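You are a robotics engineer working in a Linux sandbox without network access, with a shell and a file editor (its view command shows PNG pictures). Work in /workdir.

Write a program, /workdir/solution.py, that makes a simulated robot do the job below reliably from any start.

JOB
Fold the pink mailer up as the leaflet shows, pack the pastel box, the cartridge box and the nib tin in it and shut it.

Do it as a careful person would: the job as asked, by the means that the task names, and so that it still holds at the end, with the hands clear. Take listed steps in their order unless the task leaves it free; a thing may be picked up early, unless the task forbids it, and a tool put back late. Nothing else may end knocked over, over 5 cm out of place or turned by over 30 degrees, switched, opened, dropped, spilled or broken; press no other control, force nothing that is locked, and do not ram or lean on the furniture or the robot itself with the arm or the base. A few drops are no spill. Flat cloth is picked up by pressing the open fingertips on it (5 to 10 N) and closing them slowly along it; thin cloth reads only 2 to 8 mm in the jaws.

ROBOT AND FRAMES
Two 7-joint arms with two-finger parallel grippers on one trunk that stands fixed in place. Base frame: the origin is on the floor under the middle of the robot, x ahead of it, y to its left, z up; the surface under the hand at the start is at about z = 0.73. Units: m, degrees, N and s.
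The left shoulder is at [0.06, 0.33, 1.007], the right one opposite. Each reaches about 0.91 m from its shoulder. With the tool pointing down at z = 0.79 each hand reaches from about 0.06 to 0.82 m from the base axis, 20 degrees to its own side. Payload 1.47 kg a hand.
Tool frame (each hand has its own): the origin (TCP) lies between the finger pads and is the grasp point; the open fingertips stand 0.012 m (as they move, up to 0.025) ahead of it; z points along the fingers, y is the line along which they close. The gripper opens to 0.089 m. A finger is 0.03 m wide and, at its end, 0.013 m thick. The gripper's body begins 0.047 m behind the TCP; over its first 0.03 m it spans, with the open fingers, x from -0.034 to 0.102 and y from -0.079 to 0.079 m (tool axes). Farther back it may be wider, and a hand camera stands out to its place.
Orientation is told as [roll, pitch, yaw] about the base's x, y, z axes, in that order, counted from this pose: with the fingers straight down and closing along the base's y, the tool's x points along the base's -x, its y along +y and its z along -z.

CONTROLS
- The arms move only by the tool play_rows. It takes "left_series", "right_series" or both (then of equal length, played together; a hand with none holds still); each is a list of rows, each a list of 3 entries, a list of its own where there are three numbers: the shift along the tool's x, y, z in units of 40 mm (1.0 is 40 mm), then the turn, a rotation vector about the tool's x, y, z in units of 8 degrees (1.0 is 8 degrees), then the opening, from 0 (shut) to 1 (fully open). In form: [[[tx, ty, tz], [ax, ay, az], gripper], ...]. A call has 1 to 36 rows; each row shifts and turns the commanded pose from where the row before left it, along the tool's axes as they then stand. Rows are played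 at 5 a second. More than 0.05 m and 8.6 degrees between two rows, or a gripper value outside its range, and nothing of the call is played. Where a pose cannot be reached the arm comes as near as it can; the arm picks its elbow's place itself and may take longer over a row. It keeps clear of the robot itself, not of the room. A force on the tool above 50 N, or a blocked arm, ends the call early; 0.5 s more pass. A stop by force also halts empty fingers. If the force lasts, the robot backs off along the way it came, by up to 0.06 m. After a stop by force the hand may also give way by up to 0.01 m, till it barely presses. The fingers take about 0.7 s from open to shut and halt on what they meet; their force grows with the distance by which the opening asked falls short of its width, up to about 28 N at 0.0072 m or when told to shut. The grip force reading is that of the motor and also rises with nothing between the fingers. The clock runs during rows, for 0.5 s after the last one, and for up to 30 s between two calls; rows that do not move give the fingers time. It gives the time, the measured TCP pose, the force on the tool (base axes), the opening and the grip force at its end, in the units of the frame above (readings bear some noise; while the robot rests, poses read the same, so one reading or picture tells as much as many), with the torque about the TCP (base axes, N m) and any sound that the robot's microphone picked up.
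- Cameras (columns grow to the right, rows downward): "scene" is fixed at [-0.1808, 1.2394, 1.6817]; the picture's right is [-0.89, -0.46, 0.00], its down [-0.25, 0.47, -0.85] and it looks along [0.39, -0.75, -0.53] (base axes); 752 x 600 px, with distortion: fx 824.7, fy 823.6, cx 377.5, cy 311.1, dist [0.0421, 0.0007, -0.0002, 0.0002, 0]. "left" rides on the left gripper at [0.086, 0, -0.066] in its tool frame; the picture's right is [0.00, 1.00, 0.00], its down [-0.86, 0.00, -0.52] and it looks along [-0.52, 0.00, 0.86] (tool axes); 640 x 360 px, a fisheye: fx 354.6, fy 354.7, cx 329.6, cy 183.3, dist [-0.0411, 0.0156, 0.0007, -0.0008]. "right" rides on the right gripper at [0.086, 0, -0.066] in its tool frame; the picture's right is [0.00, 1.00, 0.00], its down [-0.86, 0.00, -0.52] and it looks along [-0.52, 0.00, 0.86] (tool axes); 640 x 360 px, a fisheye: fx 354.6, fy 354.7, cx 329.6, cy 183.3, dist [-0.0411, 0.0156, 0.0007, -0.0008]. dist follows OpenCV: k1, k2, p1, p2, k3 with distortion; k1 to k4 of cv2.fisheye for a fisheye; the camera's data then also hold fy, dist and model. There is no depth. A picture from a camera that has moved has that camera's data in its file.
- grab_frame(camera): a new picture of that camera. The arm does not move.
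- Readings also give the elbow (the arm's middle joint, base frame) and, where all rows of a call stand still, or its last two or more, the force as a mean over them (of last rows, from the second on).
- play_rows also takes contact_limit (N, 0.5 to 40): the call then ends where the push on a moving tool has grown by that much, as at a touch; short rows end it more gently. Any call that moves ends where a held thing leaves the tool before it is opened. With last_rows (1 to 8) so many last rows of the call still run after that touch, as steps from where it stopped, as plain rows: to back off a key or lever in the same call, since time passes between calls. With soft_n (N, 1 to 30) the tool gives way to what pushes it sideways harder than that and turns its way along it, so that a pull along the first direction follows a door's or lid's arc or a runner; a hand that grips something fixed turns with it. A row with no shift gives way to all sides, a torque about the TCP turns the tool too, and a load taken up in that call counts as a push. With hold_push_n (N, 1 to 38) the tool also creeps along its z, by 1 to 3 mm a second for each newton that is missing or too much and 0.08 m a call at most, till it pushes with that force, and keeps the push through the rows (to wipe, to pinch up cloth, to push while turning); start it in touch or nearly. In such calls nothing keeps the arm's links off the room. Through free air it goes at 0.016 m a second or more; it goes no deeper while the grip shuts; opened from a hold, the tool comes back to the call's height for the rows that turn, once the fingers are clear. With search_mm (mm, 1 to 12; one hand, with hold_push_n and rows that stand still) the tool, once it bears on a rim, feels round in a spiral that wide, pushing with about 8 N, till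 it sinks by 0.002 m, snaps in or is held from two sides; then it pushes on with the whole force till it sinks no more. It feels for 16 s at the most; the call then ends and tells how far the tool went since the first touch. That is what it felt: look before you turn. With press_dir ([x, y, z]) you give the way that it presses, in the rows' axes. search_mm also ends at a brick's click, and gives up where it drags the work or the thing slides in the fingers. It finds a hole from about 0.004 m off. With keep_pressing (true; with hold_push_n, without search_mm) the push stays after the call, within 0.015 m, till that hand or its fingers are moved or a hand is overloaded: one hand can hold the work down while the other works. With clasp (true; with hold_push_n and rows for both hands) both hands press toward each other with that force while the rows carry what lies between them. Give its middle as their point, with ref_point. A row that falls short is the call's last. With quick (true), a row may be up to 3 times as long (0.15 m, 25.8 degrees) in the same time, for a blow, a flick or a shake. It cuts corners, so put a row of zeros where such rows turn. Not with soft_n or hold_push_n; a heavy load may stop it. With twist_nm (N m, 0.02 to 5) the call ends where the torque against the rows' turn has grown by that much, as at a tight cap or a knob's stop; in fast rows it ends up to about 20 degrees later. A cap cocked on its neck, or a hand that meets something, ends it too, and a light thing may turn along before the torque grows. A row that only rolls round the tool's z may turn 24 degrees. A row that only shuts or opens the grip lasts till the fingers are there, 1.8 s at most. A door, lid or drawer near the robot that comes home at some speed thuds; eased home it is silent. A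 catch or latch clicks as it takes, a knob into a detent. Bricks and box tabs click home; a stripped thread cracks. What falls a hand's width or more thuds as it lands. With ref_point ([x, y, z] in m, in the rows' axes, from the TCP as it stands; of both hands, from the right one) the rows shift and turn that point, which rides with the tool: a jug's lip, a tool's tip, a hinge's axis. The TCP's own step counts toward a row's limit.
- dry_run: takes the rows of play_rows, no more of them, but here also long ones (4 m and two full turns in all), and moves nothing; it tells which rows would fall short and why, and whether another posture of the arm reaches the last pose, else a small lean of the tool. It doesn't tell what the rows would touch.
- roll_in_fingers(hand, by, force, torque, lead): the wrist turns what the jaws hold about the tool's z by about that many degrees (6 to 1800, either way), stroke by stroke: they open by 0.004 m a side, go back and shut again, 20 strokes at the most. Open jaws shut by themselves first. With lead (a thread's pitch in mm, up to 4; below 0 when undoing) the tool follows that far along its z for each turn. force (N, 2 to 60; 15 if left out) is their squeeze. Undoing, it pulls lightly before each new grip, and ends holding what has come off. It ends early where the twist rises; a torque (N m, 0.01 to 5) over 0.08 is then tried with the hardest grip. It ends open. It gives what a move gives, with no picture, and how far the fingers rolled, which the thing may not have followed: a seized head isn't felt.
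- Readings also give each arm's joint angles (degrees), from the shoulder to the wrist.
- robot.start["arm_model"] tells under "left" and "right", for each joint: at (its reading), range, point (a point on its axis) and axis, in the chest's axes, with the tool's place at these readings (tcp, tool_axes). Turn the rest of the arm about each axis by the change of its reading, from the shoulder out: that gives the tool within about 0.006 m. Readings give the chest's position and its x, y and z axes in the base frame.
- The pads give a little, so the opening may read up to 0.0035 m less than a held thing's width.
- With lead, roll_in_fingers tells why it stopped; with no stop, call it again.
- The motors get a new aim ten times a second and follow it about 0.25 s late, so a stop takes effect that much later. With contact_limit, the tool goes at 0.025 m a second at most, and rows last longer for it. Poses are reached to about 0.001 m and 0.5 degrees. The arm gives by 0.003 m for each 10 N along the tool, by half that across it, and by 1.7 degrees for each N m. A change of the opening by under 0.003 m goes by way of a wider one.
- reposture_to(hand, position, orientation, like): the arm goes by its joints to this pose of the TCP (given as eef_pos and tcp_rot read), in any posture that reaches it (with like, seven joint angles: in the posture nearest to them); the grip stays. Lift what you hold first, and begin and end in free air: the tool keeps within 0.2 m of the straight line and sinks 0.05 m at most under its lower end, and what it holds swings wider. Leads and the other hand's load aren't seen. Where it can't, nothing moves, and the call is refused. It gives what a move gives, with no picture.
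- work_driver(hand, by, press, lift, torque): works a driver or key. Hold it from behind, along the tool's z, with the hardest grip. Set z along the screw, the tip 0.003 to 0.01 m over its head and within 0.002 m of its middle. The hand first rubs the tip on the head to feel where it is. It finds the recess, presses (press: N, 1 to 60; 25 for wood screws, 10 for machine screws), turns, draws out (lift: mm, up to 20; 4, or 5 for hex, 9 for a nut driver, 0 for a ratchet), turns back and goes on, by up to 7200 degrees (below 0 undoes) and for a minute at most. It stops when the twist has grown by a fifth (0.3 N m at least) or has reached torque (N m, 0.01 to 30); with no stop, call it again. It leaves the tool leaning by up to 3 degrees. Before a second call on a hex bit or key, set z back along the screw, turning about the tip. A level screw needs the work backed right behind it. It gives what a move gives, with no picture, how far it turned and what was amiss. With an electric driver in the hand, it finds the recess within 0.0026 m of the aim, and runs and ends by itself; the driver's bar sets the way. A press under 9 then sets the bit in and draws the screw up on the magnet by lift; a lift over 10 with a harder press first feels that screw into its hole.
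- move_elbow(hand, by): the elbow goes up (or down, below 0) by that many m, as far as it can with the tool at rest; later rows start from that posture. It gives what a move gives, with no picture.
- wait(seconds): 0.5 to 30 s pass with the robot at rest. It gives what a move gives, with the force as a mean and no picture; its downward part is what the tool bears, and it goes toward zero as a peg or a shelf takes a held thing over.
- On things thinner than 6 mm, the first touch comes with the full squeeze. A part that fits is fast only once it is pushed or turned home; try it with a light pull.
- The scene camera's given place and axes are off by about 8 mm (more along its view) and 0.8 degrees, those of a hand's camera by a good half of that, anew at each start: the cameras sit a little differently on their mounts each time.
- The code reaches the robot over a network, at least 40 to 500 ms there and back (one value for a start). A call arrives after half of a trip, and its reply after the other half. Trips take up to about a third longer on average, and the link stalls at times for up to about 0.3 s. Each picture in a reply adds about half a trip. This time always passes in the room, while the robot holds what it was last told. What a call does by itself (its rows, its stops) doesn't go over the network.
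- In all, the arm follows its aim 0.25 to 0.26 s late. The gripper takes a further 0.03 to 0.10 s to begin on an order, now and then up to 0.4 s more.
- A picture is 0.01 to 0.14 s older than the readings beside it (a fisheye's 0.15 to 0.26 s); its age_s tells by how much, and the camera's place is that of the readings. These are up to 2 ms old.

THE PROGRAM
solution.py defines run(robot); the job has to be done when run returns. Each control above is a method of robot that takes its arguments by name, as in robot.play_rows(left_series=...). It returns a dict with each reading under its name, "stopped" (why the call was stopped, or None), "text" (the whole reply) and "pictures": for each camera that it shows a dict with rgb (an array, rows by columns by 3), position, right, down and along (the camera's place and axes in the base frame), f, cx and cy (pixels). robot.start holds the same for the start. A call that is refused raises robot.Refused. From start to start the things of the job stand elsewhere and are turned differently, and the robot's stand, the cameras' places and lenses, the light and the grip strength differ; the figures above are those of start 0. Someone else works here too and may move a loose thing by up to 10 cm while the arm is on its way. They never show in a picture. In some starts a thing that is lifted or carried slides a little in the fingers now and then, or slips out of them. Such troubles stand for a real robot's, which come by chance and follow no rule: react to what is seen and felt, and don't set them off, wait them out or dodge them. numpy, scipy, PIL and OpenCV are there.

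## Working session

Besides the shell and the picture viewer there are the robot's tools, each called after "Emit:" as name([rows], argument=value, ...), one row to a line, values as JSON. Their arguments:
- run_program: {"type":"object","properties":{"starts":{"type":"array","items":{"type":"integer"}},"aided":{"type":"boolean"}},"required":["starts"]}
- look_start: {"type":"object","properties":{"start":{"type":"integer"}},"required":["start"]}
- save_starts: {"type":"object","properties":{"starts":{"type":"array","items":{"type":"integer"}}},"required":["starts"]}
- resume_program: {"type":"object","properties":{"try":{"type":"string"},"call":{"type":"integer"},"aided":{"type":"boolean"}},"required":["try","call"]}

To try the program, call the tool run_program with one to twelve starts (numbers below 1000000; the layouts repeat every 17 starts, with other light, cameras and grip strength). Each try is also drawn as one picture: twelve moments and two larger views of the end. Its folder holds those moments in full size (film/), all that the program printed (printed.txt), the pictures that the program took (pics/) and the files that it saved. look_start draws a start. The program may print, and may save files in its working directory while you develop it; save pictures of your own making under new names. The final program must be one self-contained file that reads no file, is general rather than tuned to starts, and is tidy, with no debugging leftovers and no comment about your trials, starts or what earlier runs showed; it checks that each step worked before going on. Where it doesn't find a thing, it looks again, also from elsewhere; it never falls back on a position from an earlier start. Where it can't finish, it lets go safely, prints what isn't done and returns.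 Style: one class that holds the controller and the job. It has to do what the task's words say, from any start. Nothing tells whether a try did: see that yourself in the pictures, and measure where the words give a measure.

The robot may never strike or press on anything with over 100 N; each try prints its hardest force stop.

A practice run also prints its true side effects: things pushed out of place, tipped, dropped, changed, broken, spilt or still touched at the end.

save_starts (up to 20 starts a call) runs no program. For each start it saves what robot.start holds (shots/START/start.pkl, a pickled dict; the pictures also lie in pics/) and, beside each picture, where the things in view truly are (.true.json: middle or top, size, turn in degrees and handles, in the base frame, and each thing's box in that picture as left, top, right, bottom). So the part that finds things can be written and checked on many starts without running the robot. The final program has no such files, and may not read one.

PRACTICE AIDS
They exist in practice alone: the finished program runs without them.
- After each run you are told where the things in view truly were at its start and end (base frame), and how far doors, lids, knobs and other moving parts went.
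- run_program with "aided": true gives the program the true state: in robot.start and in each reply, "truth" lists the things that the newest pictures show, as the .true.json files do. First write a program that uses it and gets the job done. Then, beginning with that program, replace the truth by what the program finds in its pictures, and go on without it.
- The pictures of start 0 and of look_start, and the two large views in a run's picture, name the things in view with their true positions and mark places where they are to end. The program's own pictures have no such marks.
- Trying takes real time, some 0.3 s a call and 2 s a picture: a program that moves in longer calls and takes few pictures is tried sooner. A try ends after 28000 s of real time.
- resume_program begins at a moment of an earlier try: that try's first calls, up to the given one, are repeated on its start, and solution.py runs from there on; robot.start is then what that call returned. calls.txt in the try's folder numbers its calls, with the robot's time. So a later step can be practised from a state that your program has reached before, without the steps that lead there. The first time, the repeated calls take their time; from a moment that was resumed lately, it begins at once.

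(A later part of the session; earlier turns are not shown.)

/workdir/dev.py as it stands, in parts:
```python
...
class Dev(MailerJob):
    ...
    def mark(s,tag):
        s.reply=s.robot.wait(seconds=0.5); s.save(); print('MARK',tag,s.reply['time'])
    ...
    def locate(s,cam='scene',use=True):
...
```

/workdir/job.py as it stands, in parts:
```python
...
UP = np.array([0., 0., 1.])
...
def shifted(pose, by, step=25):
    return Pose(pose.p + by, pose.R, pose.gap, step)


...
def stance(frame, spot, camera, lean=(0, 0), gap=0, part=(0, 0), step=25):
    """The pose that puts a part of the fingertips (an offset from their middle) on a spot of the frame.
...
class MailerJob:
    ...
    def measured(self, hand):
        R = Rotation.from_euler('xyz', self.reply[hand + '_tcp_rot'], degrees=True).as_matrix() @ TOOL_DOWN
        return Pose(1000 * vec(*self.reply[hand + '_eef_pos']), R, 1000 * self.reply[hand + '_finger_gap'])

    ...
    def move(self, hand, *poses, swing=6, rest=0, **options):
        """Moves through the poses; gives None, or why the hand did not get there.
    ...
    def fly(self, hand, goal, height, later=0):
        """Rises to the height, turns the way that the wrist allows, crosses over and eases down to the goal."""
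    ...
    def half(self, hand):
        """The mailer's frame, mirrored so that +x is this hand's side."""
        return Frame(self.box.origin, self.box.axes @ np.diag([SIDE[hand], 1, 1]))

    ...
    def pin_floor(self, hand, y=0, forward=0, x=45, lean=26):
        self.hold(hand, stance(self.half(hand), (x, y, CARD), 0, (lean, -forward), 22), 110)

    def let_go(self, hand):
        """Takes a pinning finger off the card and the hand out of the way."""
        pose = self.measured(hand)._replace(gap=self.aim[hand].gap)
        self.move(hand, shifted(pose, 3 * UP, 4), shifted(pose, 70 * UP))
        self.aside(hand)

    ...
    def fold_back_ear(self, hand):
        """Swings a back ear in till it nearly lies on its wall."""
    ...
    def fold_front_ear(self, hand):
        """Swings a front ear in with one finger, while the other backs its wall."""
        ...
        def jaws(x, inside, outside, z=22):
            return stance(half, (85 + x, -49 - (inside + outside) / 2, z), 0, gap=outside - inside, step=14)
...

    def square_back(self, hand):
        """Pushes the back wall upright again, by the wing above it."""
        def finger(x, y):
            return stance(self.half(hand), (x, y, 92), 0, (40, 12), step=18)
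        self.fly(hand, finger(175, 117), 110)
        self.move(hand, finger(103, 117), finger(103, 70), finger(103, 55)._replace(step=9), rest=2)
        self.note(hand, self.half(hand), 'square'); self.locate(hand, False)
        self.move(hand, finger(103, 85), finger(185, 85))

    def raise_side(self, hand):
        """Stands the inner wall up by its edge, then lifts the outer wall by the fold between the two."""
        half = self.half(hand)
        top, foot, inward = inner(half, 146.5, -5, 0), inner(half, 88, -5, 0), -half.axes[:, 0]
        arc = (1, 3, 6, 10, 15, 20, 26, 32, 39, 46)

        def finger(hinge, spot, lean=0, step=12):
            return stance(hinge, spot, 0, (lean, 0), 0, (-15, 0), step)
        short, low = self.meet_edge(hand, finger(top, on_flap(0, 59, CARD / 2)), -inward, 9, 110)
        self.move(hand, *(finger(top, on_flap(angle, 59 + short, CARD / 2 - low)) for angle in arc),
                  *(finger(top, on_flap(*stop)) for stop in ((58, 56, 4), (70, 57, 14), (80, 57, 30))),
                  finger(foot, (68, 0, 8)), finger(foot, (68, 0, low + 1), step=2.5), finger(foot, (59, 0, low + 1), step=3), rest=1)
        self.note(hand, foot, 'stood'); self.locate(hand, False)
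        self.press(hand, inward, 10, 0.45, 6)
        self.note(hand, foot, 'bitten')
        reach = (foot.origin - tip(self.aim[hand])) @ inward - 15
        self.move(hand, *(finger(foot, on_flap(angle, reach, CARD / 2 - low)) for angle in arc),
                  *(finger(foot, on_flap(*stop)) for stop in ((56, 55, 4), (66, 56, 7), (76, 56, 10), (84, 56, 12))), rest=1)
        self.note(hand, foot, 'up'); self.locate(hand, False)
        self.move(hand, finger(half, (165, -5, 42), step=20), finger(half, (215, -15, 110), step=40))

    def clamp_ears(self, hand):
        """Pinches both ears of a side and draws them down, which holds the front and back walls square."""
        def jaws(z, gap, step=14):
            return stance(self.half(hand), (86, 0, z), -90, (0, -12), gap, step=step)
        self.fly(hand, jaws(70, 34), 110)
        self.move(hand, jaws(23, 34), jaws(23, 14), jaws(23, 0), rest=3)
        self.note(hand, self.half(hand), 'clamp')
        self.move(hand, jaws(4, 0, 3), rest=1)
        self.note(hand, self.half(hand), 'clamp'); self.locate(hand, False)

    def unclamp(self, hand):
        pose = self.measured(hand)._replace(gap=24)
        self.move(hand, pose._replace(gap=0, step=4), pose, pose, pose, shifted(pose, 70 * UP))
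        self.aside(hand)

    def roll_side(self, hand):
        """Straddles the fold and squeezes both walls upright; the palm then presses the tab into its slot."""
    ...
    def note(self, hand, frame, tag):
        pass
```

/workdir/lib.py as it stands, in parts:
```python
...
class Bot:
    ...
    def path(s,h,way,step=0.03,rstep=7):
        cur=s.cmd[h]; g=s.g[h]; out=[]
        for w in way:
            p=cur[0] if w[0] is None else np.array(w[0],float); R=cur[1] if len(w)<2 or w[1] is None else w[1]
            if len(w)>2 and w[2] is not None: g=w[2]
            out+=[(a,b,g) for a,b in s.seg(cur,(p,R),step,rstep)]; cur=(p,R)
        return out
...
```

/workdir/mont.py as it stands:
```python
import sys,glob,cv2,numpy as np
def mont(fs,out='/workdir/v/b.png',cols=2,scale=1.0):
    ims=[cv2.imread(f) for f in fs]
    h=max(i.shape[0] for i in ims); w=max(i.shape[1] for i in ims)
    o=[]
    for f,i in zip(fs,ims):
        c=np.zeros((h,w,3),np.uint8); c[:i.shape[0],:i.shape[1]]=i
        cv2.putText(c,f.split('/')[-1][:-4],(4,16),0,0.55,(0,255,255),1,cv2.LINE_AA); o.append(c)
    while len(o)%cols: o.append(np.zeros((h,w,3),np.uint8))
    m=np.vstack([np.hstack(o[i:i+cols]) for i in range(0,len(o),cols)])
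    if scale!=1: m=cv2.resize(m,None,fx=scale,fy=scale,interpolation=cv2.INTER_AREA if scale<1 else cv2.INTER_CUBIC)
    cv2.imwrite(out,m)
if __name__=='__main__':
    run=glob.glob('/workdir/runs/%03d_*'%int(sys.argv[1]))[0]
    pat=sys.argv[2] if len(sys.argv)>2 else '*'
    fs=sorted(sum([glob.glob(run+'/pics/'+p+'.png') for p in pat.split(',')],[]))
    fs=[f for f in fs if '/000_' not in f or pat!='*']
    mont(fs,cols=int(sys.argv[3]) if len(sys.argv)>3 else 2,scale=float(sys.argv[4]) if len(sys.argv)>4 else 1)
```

View /workdir/v/b.png

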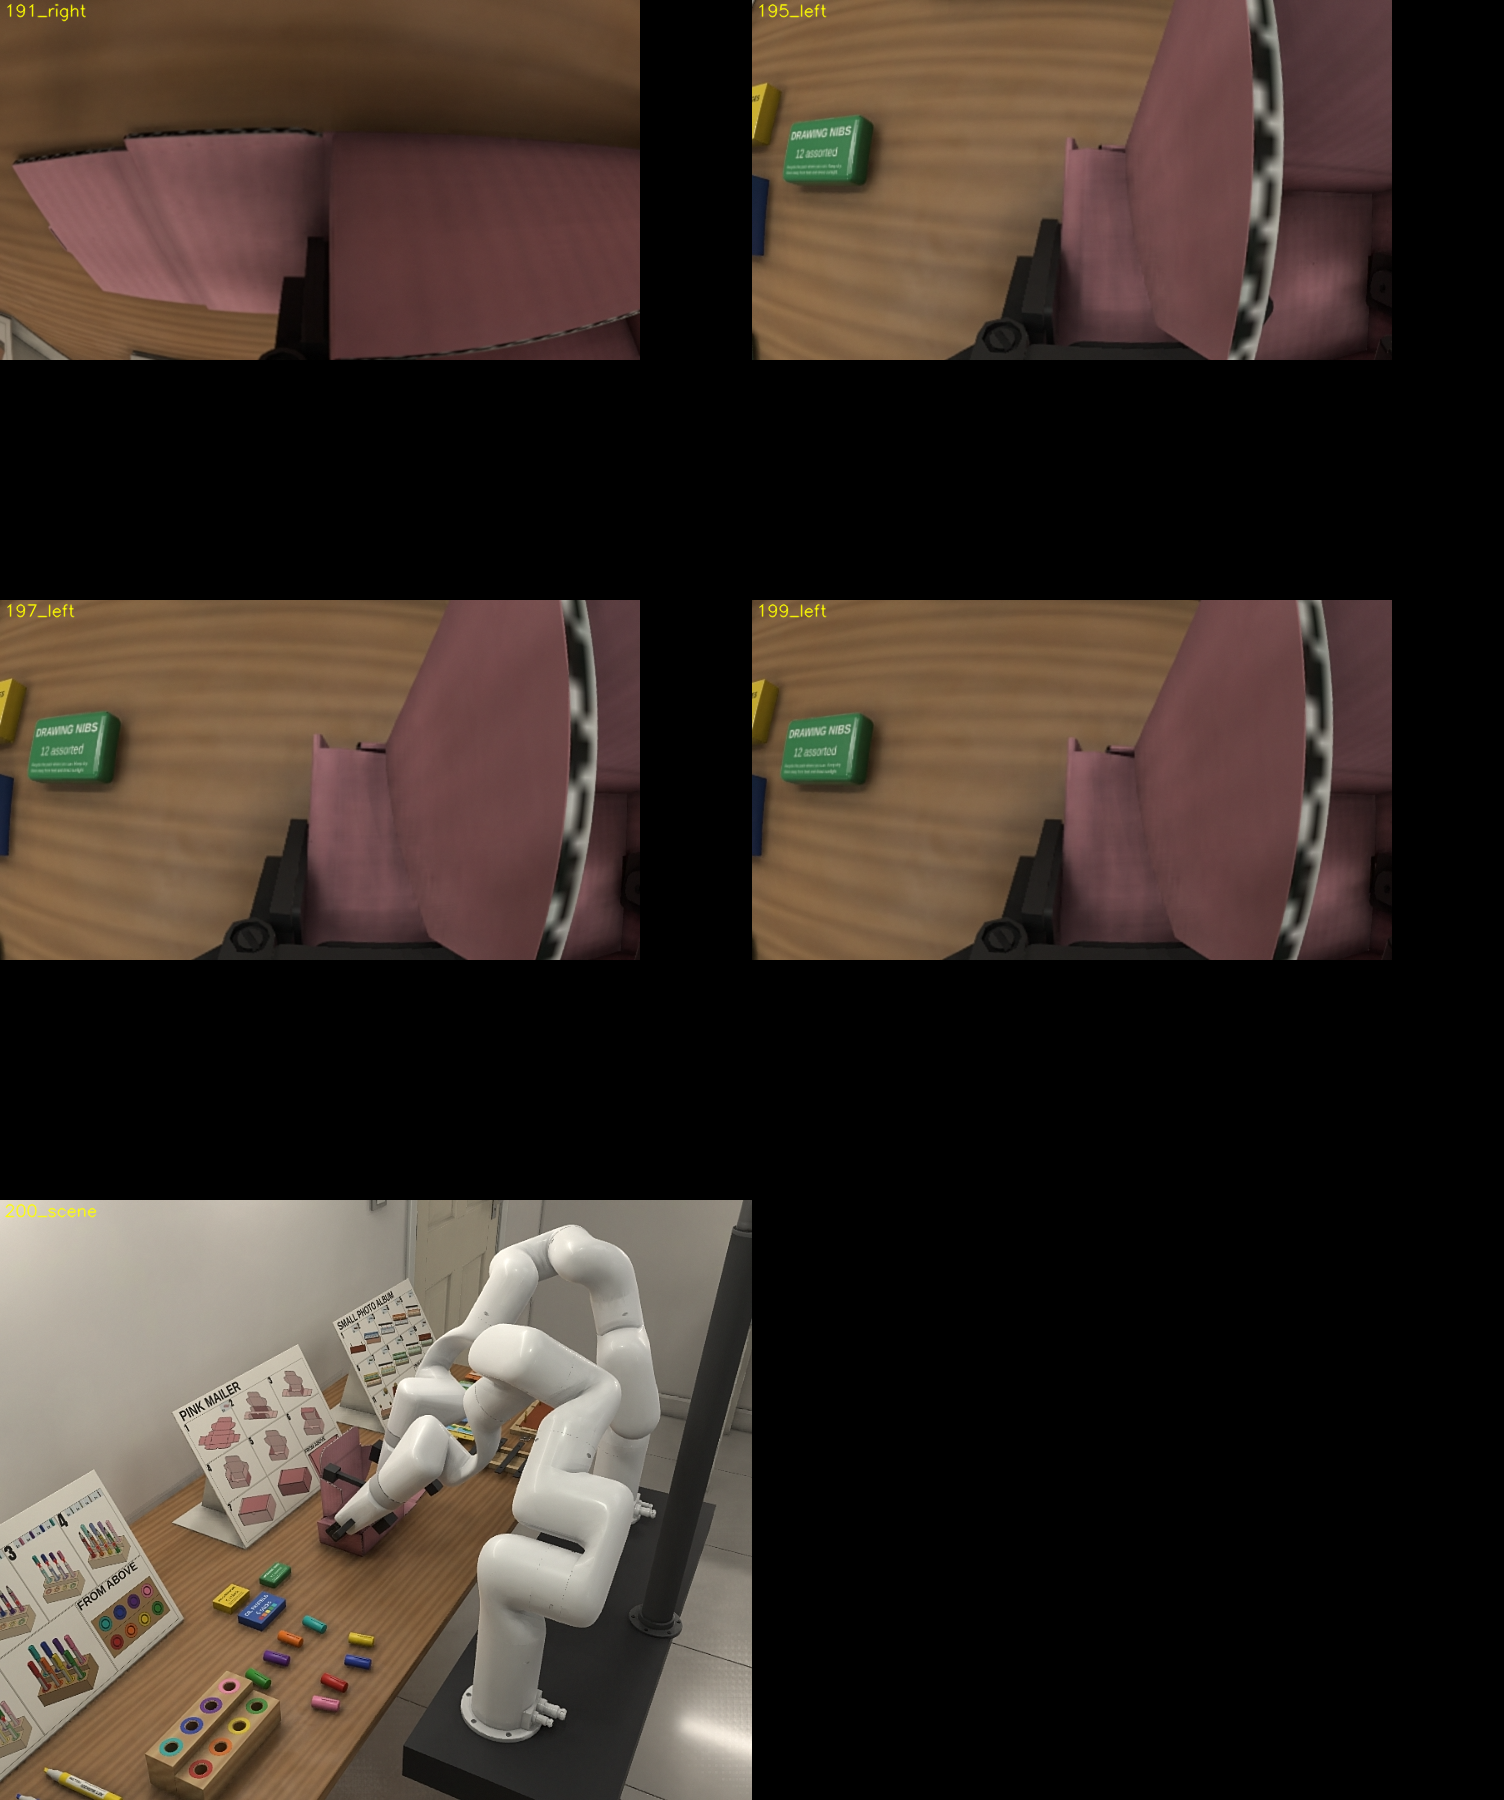

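```bash
cd /workdir; python - <<'E'
s=open('job.py').read()
a=s.index("    def square_back"); b=s.index("    def raise_side")
s=s[:a]+'''    def square_back(self, hand):
        """Pushes the back wall upright again, by the top of the lid."""
        def finger(x, y, z):
            return stance(self.half(hand), (x, y, z), 0, (15, 0), step=25)
        self.fly(hand, finger(150, 150, 155), 130)
        self.move(hand, finger(55, 150, 155), finger(55, 110, 170), finger(55, 60, 176), finger(55, 42, 176)._replace(step=9), rest=2)
        self.note(hand, self.half(hand), 'square'); self.locate(hand, False)
        self.move(hand, finger(55, 100, 176), finger(170, 100, 176))

'''+s[b:]
s=s.replace('''        self.move(hand, jaws(4, 0, 3), rest=1)
''','''        self.move(hand, jaws(4, 0, 3), rest=1)
        self.move(hand, shifted(self.aim[hand], UP * (self.measured(hand).p[2] + 3.5 - self.aim[hand].p[2]), 3), rest=1)
''')
open('job.py','w').write(s)
E
cat > solution.py <<'E'
import sys; sys.path.insert(0,'/workdir')
from dev import *
def run(robot):
    s=Dev(robot); h='right'; s.locate(h)
    s.pin_floor('right',x=32,y=-3); h='left'; s.locate(h)
    s.fold_back_ear(h); s.fold_front_ear(h); s.locate(h)
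    s.raise_side(h); s.square_back(h); s.let_go('right'); s.locate('right'); s.mark('raised')
    s.clamp_ears('right'); s.roll_side(h); s.unclamp('right'); s.locate('left'); s.mark('left done')
    if s.truth.get('left wall top',{'now':0})['now']<75: return
    s.pin_floor('left',x=28,lean=20); h='right'; s.locate(h)
    s.raise_side(h); s.roll_side(h); s.let_go('left'); s.locate('left'); s.locate('right'); s.mark('sides done')
E
```

```text
(no output)
```

Emit:
resume_program(try="075_start0", call=114, aided=true)

```text
start 0: the program ran to its end; ended at 398 s after 50 calls; force stops 1, the hardest at 52 N; side effects: post box right front ear is still touched; post box right back ear is still touched; post box left roll is still touched; post box left inner is still touched; picture: runs/076_start0/film.png
truly, at the start (base frame, m): pink mailer middle [0.336, -0.126, 0.731], turned -103.0 degrees; pastel box middle [0.499, 0.161, 0.739], turned -111.0 degrees; pink mailer inside top [0.34, -0.126, 0.733], turned -103.0 degrees; cartridge box middle [0.599, 0.105, 0.738], turned -114.0 degrees; nib tin middle [0.302, 0.188, 0.738], turned -58.0 degrees; pink mailer tuck flap middle [0.553, -0.175, 0.731], turned to -0.0 degrees (shut 90.0, open 0.0); pink mailer lid middle [0.484, -0.159, 0.731], turned to -0.0 degrees (shut 90.0, open 0.0); pink mailer right lid wing middle [0.463, -0.254, 0.731], turned to 0.0 degrees (shut 90.0, open 0.0); pink mailer left lid wing middle [0.506, -0.065, 0.731], turned to 0.0 degrees (shut 90.0, open 0.0); pink mailer back wall middle [0.411, -0.143, 0.731], turned to -0.0 degrees (shut 90.0, open 0.0); mailer leaflet middle [0.752, -0.064, 0.863], turned -92.0 degrees; pink mailer right back ear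 middle [0.386, -0.246, 0.731], turned to 0.0 degrees (shut 90.0, open 0.0); pink mailer left back ear middle [0.433, -0.039, 0.731], turned to 0.0 degrees (shut 90.0, open 0.0); teal art marker cap middle [0.42, 0.289, 0.74], turned 82.0 degrees; yellow art marker cap middle [0.328, 0.286, 0.74], turned 102.0 degrees; pink mailer right outer wall middle [0.31, -0.239, 0.731], turned to -0.0 degrees (shut 90.0, open 0.0)
truly, at the end (base frame, m): pink mailer middle [0.492, -0.028, 0.733], turned -91.0 degrees; pastel box middle [0.521, 0.301, 0.739], turned -90.0 degrees; pink mailer inside top [0.496, -0.028, 0.735], turned -91.0 degrees; cartridge box middle [0.59, 0.299, 0.738], turned -90.0 degrees; nib tin middle [0.56, 0.201, 0.738], turned -90.0 degrees; pink mailer left wall top middle [0.495, 0.06, 0.788], turned to 70.6 degrees (shut 90.0, open 0.0); pink mailer right front ear middle [0.463, -0.11, 0.761], turned to 92.5 degrees (shut 90.0, open 0.0); pink mailer left outer wall middle [0.495, 0.062, 0.759], turned to 88.9 degrees (shut 90.0, open 0.0); pink mailer left inner wall middle [0.494, 0.031, 0.781], turned to 39.7 degrees (shut 90.0, open 0.0); pink mailer left back ear middle [0.53, 0.056, 0.762], turned to 94.1 degrees (shut 90.0, open 0.0); pink mailer left front ear middle [0.467, 0.057, 0.758], turned to 93.7 degrees (shut 90.0, open 0.0); pink mailer right back ear middle [0.526, -0.111, 0.766], turned to 93.7 degrees (shut 90.0, open 0.0); pink mailer right outer wall middle [0.49, -0.143, 0.736], turned to 0.6 degrees (shut 90.0, open 0.0); pink mailer right wall top middle [0.489, -0.174, 0.737], turned to 0.2 degrees (shut 90.0, open 0.0); pink mailer left lid wing middle [0.569, 0.069, 0.831], turned to 8.9 degrees (shut 90.0, open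 0.0); pink mailer front wall middle [0.444, -0.026, 0.761], turned to 90.1 degrees (shut 90.0, open 0.0)
truly, parts that move: pink mailer tuck flap turns from 90 (shut) to 0 (open) degrees: -0 at the start, -0 to 13.9 on the way, 1.4 at the end; pink mailer lid turns from 90 (shut) to 0 (open) degrees: -0 at the start, -0 to 10.1 on the way, 0.9 at the end; pink mailer right lid wing turns from 90 (shut) to 0 (open) degrees: 0 at the start, -12 to 0.3 on the way, -1.3 at the end; pink mailer left lid wing turns from 90 (shut) to 0 (open) degrees: 0 at the start, 0 to 8.9 on the way, 8.9 at the end; pink mailer back wall turns from 90 (shut) to 0 (open) degrees: -0 at the start, -0 to 93 on the way, 93 at the end; pink mailer right back ear turns from 90 (shut) to 0 (open) degrees: 0 at the start, 0 to 155.1 on the way, 93.7 at the end; pink mailer left back ear turns from 90 (shut) to 0 (open) degrees: 0 at the start, -9.1 to 143.9 on the way, 94.1 at the end; pink mailer right outer wall turns from 90 (shut) to 0 (open) degrees: -0 at the start, -0 to 0.7 on the way, 0.6 at the end
.8 tilt 0 t=283 bw=69 fw=82 lfe=-8 rbe=83 rfe=93
   ear l tip [70.5 31.3 14.9] err [ 1.4 -2.6  0. ] gap 0.2/23 F [ 0.5 -1.1  0.4]
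   at [486.2 -26. ] -90.2 tilt 0 t=291 bw=72 fw=82 lbe=144 lfe=-8 rbe=83 rfe=93
   ear l tip [ 61.9 -46.4  22.8] err [ 0.8 -1.9  0.9] gap 11.7/2 F [ 1.5 -2.  -1. ]
   at [486.8 -26. ] -90.2 tilt 0 t=302 bw=72 fw=83 lbe=77 lfe=171 rbe=83 rfe=93
   at [487.  -25.7] -90.7 tilt 0 t=305 bw=72 fw=82 lbe=77 lfe=94 rbe=83 rfe=93
   preload l tip [  0.6   2.8 -23. ] err [5.9 2.4 2. ] gap 0.0/22 F [7.6 2.4 2.9]
   stood l tip [77.9 -1.5  1. ] err [ 3.8 -1.6  0.6] gap 0.0/22 F [ 5.4 -1.7  1.6]
   at [487.8 -26. ] -91.0 tilt 0 t=322 bw=72 fw=81 lbe=77 lfe=94 liw=74 low=5 lwt=11 rbe=83 rfe=93
   bitten l tip [77.8 -1.6  0.6] err [ 5.7 -1.6  0.2] gap 0.0/22 F [ 8.4 -1.5  1.7]
   up l tip [21.3 -1.3 45.9] err [-0.9 -1.3  1. ] gap 0.0/22 F [ 0.5 -0.   0.2]
   at [487.8 -26. ] -91.0 tilt 0 t=328 bw=72 fw=81 lbe=87 lfe=94 liw=40 low=85 lwt=2 rbe=83 rfe=93
   square l tip [ 55.4  44.4 178.1] err [0.4 2.2 2.1] gap 0.0/21 F [-0.7  6.7  1. ]
   at [485.8 -24.5] -88.3 tilt 0 t=337 bw=85 fw=77 lfe=94 l=10 rbe=83 rfe=93 rlw=-12 tf=14
  ! right 342.5 stopped in row 7 (right hand): the held thing left the tool; the commanded pose is now the measured one
   at [486. -24.] -88.0 tilt 0 t=349 lbe=77 liw=40 low=37 rfe=93 (bw~82)
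MARK raised 350.5
   clamp r tip [86.5 -2.3 19.2] err [ 0.5 -2.1 -3.5] gap 3.0/25 F [ 0.  -0.2 -0.1]
   clamp r tip [85.  -1.5  8. ] err [-1.  -1.5 -3.3] gap 3.0/25 F [0.3 0.5 3.6]
   at [487.  -24.4] -88.1 tilt 0 t=363 bw=93 fw=89 lfe=94 rbe=90 rfe=90
   squeezed l tip [84.8 27.8 38.3] err [-0.8 -0.2  9.5] gap 31.2/14 F [ 2.6 -4.1 22.3]
   at [491.  -29.9] -92.0 tilt 0 t=380 fw=90 lbe=87 lfe=94 liw=65 llw=9 low=83 lwt=38 rbe=96 rfe=94 (bw~77)
   pressed l tip [84.8 27.8 33.8] err [-0.7  0.1 20.8] gap 31.5/14 F [ 4.4 -8.3 42.4]
   at [490.2 -28.4] -91.7 tilt 0 t=389 fw=90 lbe=91 lfe=94 liw=28 llw=9 low=84 lwt=75 rbe=95 rfe=94 (bw~76)
  ! left 392.8 stopped in row 4 (left hand): the held thing left the tool; the commanded pose is now the measured one
  ! left 397.1 stopped in row 11 (left hand): the force on the tool passed its limit at 52 N (the readings are from after the stop); the commanded pose is now the measured one
   at [492.2 -27.3] -91.4 tilt 1 t=397 fw=90 lbe=94 lfe=94 liw=40 llw=9 low=89 lwt=71 rbe=94 rfe=93 (bw~76)
   at [492.2 -27.3] -91.4 tilt 1 t=397 fw=90 lbe=94 lfe=94 liw=40 llw=9 low=89 lwt=71 rbe=94 rfe=93 (bw~76)
```

```bash
cd /workdir; tail -22 runs/076_start0/log.txt | cut -c1-230; ls runs/076_start0/pics | tail -14; grep -n wait runs/076_start0/calls.txt; python - <<'E'
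import glob,sys
sys.path.insert(0,'.')
from mont import mont
fs=sorted(glob.glob('runs/076_start0/pics/*.png'))
mont(fs[-5:-1],cols=2)
E
```

```text
l t=315.8 aim=[484.5 189.3 752.5] err=[-2.3  6.   2. ] F=[-2.3  7.7  2.9] gap=0.0 q=[10, 18, 7, 134, -6, 28, 111] el=[ 197.9  296.9 1268.7] | [484.2 -67.5 761.5] [-2.4 -1.5 26.3] 
l t=321.5 aim=[484.1 136.4 754.8] err=[-1.5  3.8  0.6] F=[-1.6  5.4  1.6] gap=0.0 q=[14, 21, 10, 130, -8, 30, 119] el=[ 208.8  285.2 1260.9] | [484.4 -67.8 761.5] [-2.5 -2.1 26.1] 
l t=323.7 aim=[484.1 134.3 754.8] err=[-1.5  5.7  0.2] F=[-1.4  8.4  1.7] gap=0.0 q=[14, 21, 10, 130, -8, 30, 120] el=[ 207.8  283.7 1264.5] | [484.4 -67.9 761.5] [-2.2 -2.4 26.4] 
l t=327.7 aim=[483.4  84.5 799.3] err=[-1.3 -0.8  1. ] F=[0.  0.5 0.2] gap=0.0 q=[18, 19, 12, 124, -7, 38, 124] el=[ 193.1  273.1 1268. ] | [484.4 -67.9 761.5] [-2.2 -2.  26.8] 
l t=330.6 aim=[475.  204.5 864.4] err=[-0.9 -0.   0.4] F=[-0.1  0.1 -0.2] gap=0.0 q=[8, 1, 9, 134, 0, 45, 106] el=[ 114.7  316.9 1300.3] | [484.5 -67.9 761.5] [-0.9 -2.5 26.9] 
l t=333.2 aim=[639.  128.7 908.6] err=[-1.7  1.1  2.3] F=[ 0.1 -0.3  1.2] gap=0.0 q=[4, 28, 14, 91, 10, 58, 100] el=[ 241.1  309.6 1238.3] | [484.5 -67.8 761.5] [-3.7 -3.4 27.7] 
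l t=336.6 aim=[529.8  35.1 929.6] err=[2.2 0.4 2.1] F=[ 6.7 -0.8  1. ] gap=0.0 q=[10, 14, 19, 109, 11, 51, 111] el=[ 173.5  293.4 1280.5] | [482.3 -66.4 761. ] [-8.4 -2.7 27.7] 
l t=340.4 aim=[589.3 149.3 929.6] err=[ 0.  -1.2  3.3] F=[ 0.1  0.  -0.3] gap=0.0 q=[2, 17, 14, 104, 12, 57, 97] el=[ 193.1  313.9 1275. ] | [483.9 -66.6 761.4] [-2.8 -0.4 27.1] 
r t=342.5 aim=[485.9 -65.8 767.9] err=[0. 0. 0.] F=[ 0.7 -0.1  1.3] gap=21.4 q=[-1, 24, 28, 130, 37, 20, 79] el=[ 222.8 -309.2 1255.1] | [588.8 148.3 932.4] [-0.2  0.3  0.1] stopped in row 7 (right hand): the held thing left the t
l t=344.3 aim=[589.3 149.3 929.6] err=[ 0.1 -1.1 -0.6] F=[-0.2  0.8  0.7] gap=0.0 q=[2, 17, 14, 104, 12, 57, 97] el=[ 194.4  315.5 1270. ] | [484.2 -66.3 765.1] [ 0.1  0.5 -0.3] 
r t=345.8 aim=[483.9 -66.6 831.4] err=[-2.3 -1.3 -3.4] F=[-0.2  0.6  0.1] gap=21.4 q=[-2, 14, 28, 131, 36, 30, 84] el=[ 175.  -311.  1279.6] | [589.4 148.1 929.3] [-0.9  0.7  0.3] 
r t=348.6 aim=[ 483.9 -265.6  925.1] err=[ 0.  -2.2 -3.7] F=[-0.2 -0.3 -0.1] gap=21.4 q=[2, -4, 6, 130, 1, 55, 98] el=[  89.  -327.  1300.7] | [589.5 148.5 929.1] [ 0.4 -0.1 -0.1] 
r t=355.4 aim=[ 483.9 -110.1  824. ] err=[-1.3 -0.1 -3.3] F=[-0.1  0.4 -0.7] gap=33.5 q=[10, 10, 18, 136, -19, 26, -138] el=[ 157.1 -296.6 1289.3] | [589.6 148.6 929.1] [-0.3 -0.1  0. ] 
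r t=359.3 aim=[ 483.9 -110.1  776.9] err=[-2.1 -0.6 -3.5] F=[-0.1 -0.1 -0.1] gap=3.0 q=[12, 17, 14, 136, -28, 19, -131] el=[ 187.8 -288.5 1269.8] | [589.5 148.5 929.1] [-0.  -0.1 -0.3] 
r t=361.7 aim=[ 483.9 -110.1  757.9] err=[-0.   1.3  4. ] F=[-3.  -2.2 13. ] gap=3.0 q=[14, 19, 12, 135, -31, 17, -128] el=[ 197.5 -284.6 1267.8] | [589.3 148.5 929.3] [ 1.3 -0.7 -0.2] 
r t=363.3 aim=[ 483.9 -110.1  765.4] err=[-1.5  0.9 -3.3] F=[ 0.5 -0.3  3.6] gap=3.0 q=[14, 19, 12, 135, -30, 17, -128] el=[ 197.8 -286.  1267.1] | [589.5 148.5 929.1] [ 0.9 -0.7  0.3] 
l t=368.0 aim=[469.  176.6 806.3] err=[ 0.4  0.  -0.2] F=[ 0.3  0.1 -0.8] gap=40.1 q=[3, 7, 7, 153, 135, 43, -101] el=[ 146.5  320.4 1290.6] | [ 481.4 -109.3  762. ] [-0.4 -0.6  3.5] 
l t=379.7 aim=[494.6  61.9 777.3] err=[-0.2 -0.8  9.5] F=[-4.2  2.5 22.3] gap=31.2 q=[93, 45, -49, 116, 156, -10, -95] el=[  85.7   98.1 1188.4] | [ 481.6 -111.6  760.9] [ 0.4 -2.2  1.5] 
l t=389.4 aim=[494.4  61.9 761.5] err=[ 0.1 -0.7 20.8] F=[-8.4  4.1 42.4] gap=31.5 q=[93, 45, -48, 116, 155, -10, -93] el=[  86.6   95.  1188.6] | [ 481.3 -110.3  761.4] [ 1.  -1.8 -0.5] 
l t=392.8 aim=[494.7  60.2 784.6] err=[0. 0. 0.] F=[-1.1  1.   7.1] gap=30.0 q=[92, 44, -48, 116, 152, -10, -90] el=[  89.1   99.4 1191.4] | [ 481.5 -110.3  761. ] [-0.2 -1.6 -0.6] stopped in row 4 (left hand): the held thing left
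r t=394.1 aim=[ 483.9 -110.1  765.4] err=[-0.4 -0.4 -0.6] F=[-0.1 -1.9  0.3] gap=3.2 q=[14, 19, 13, 135, -30, 19, -128] el=[ 195.2 -286.9 1267.7] | [495.3  61.1 784.8] [-0.8  2.1  7.6] 
l t=397.1 aim=[496.7  59.8 784.7] err=[0. 0. 0.] F=[-1.   0.4  8.5] gap=30.0 q=[92, 44, -47, 116, 150, -10, -89] el=[  89.4  101.4 1190.5] | [ 483.6 -109.2  764.9] [1.1 0.  0.3] stopped in row 11 (left hand): the force on the tool
181_left.json
181_left.png
187_right.json
187_right.png
194_right.json
194_right.png
198_left.json
198_left.png
200_left.json
200_left.png
204_left.json
204_left.png
205_scene.json
205_scene.png
33:33 90.3 s wait
58:58 147.6 s wait
87:87 214.4 s wait
114:114 273.7 s wait
149:149 350.5 s wait
```

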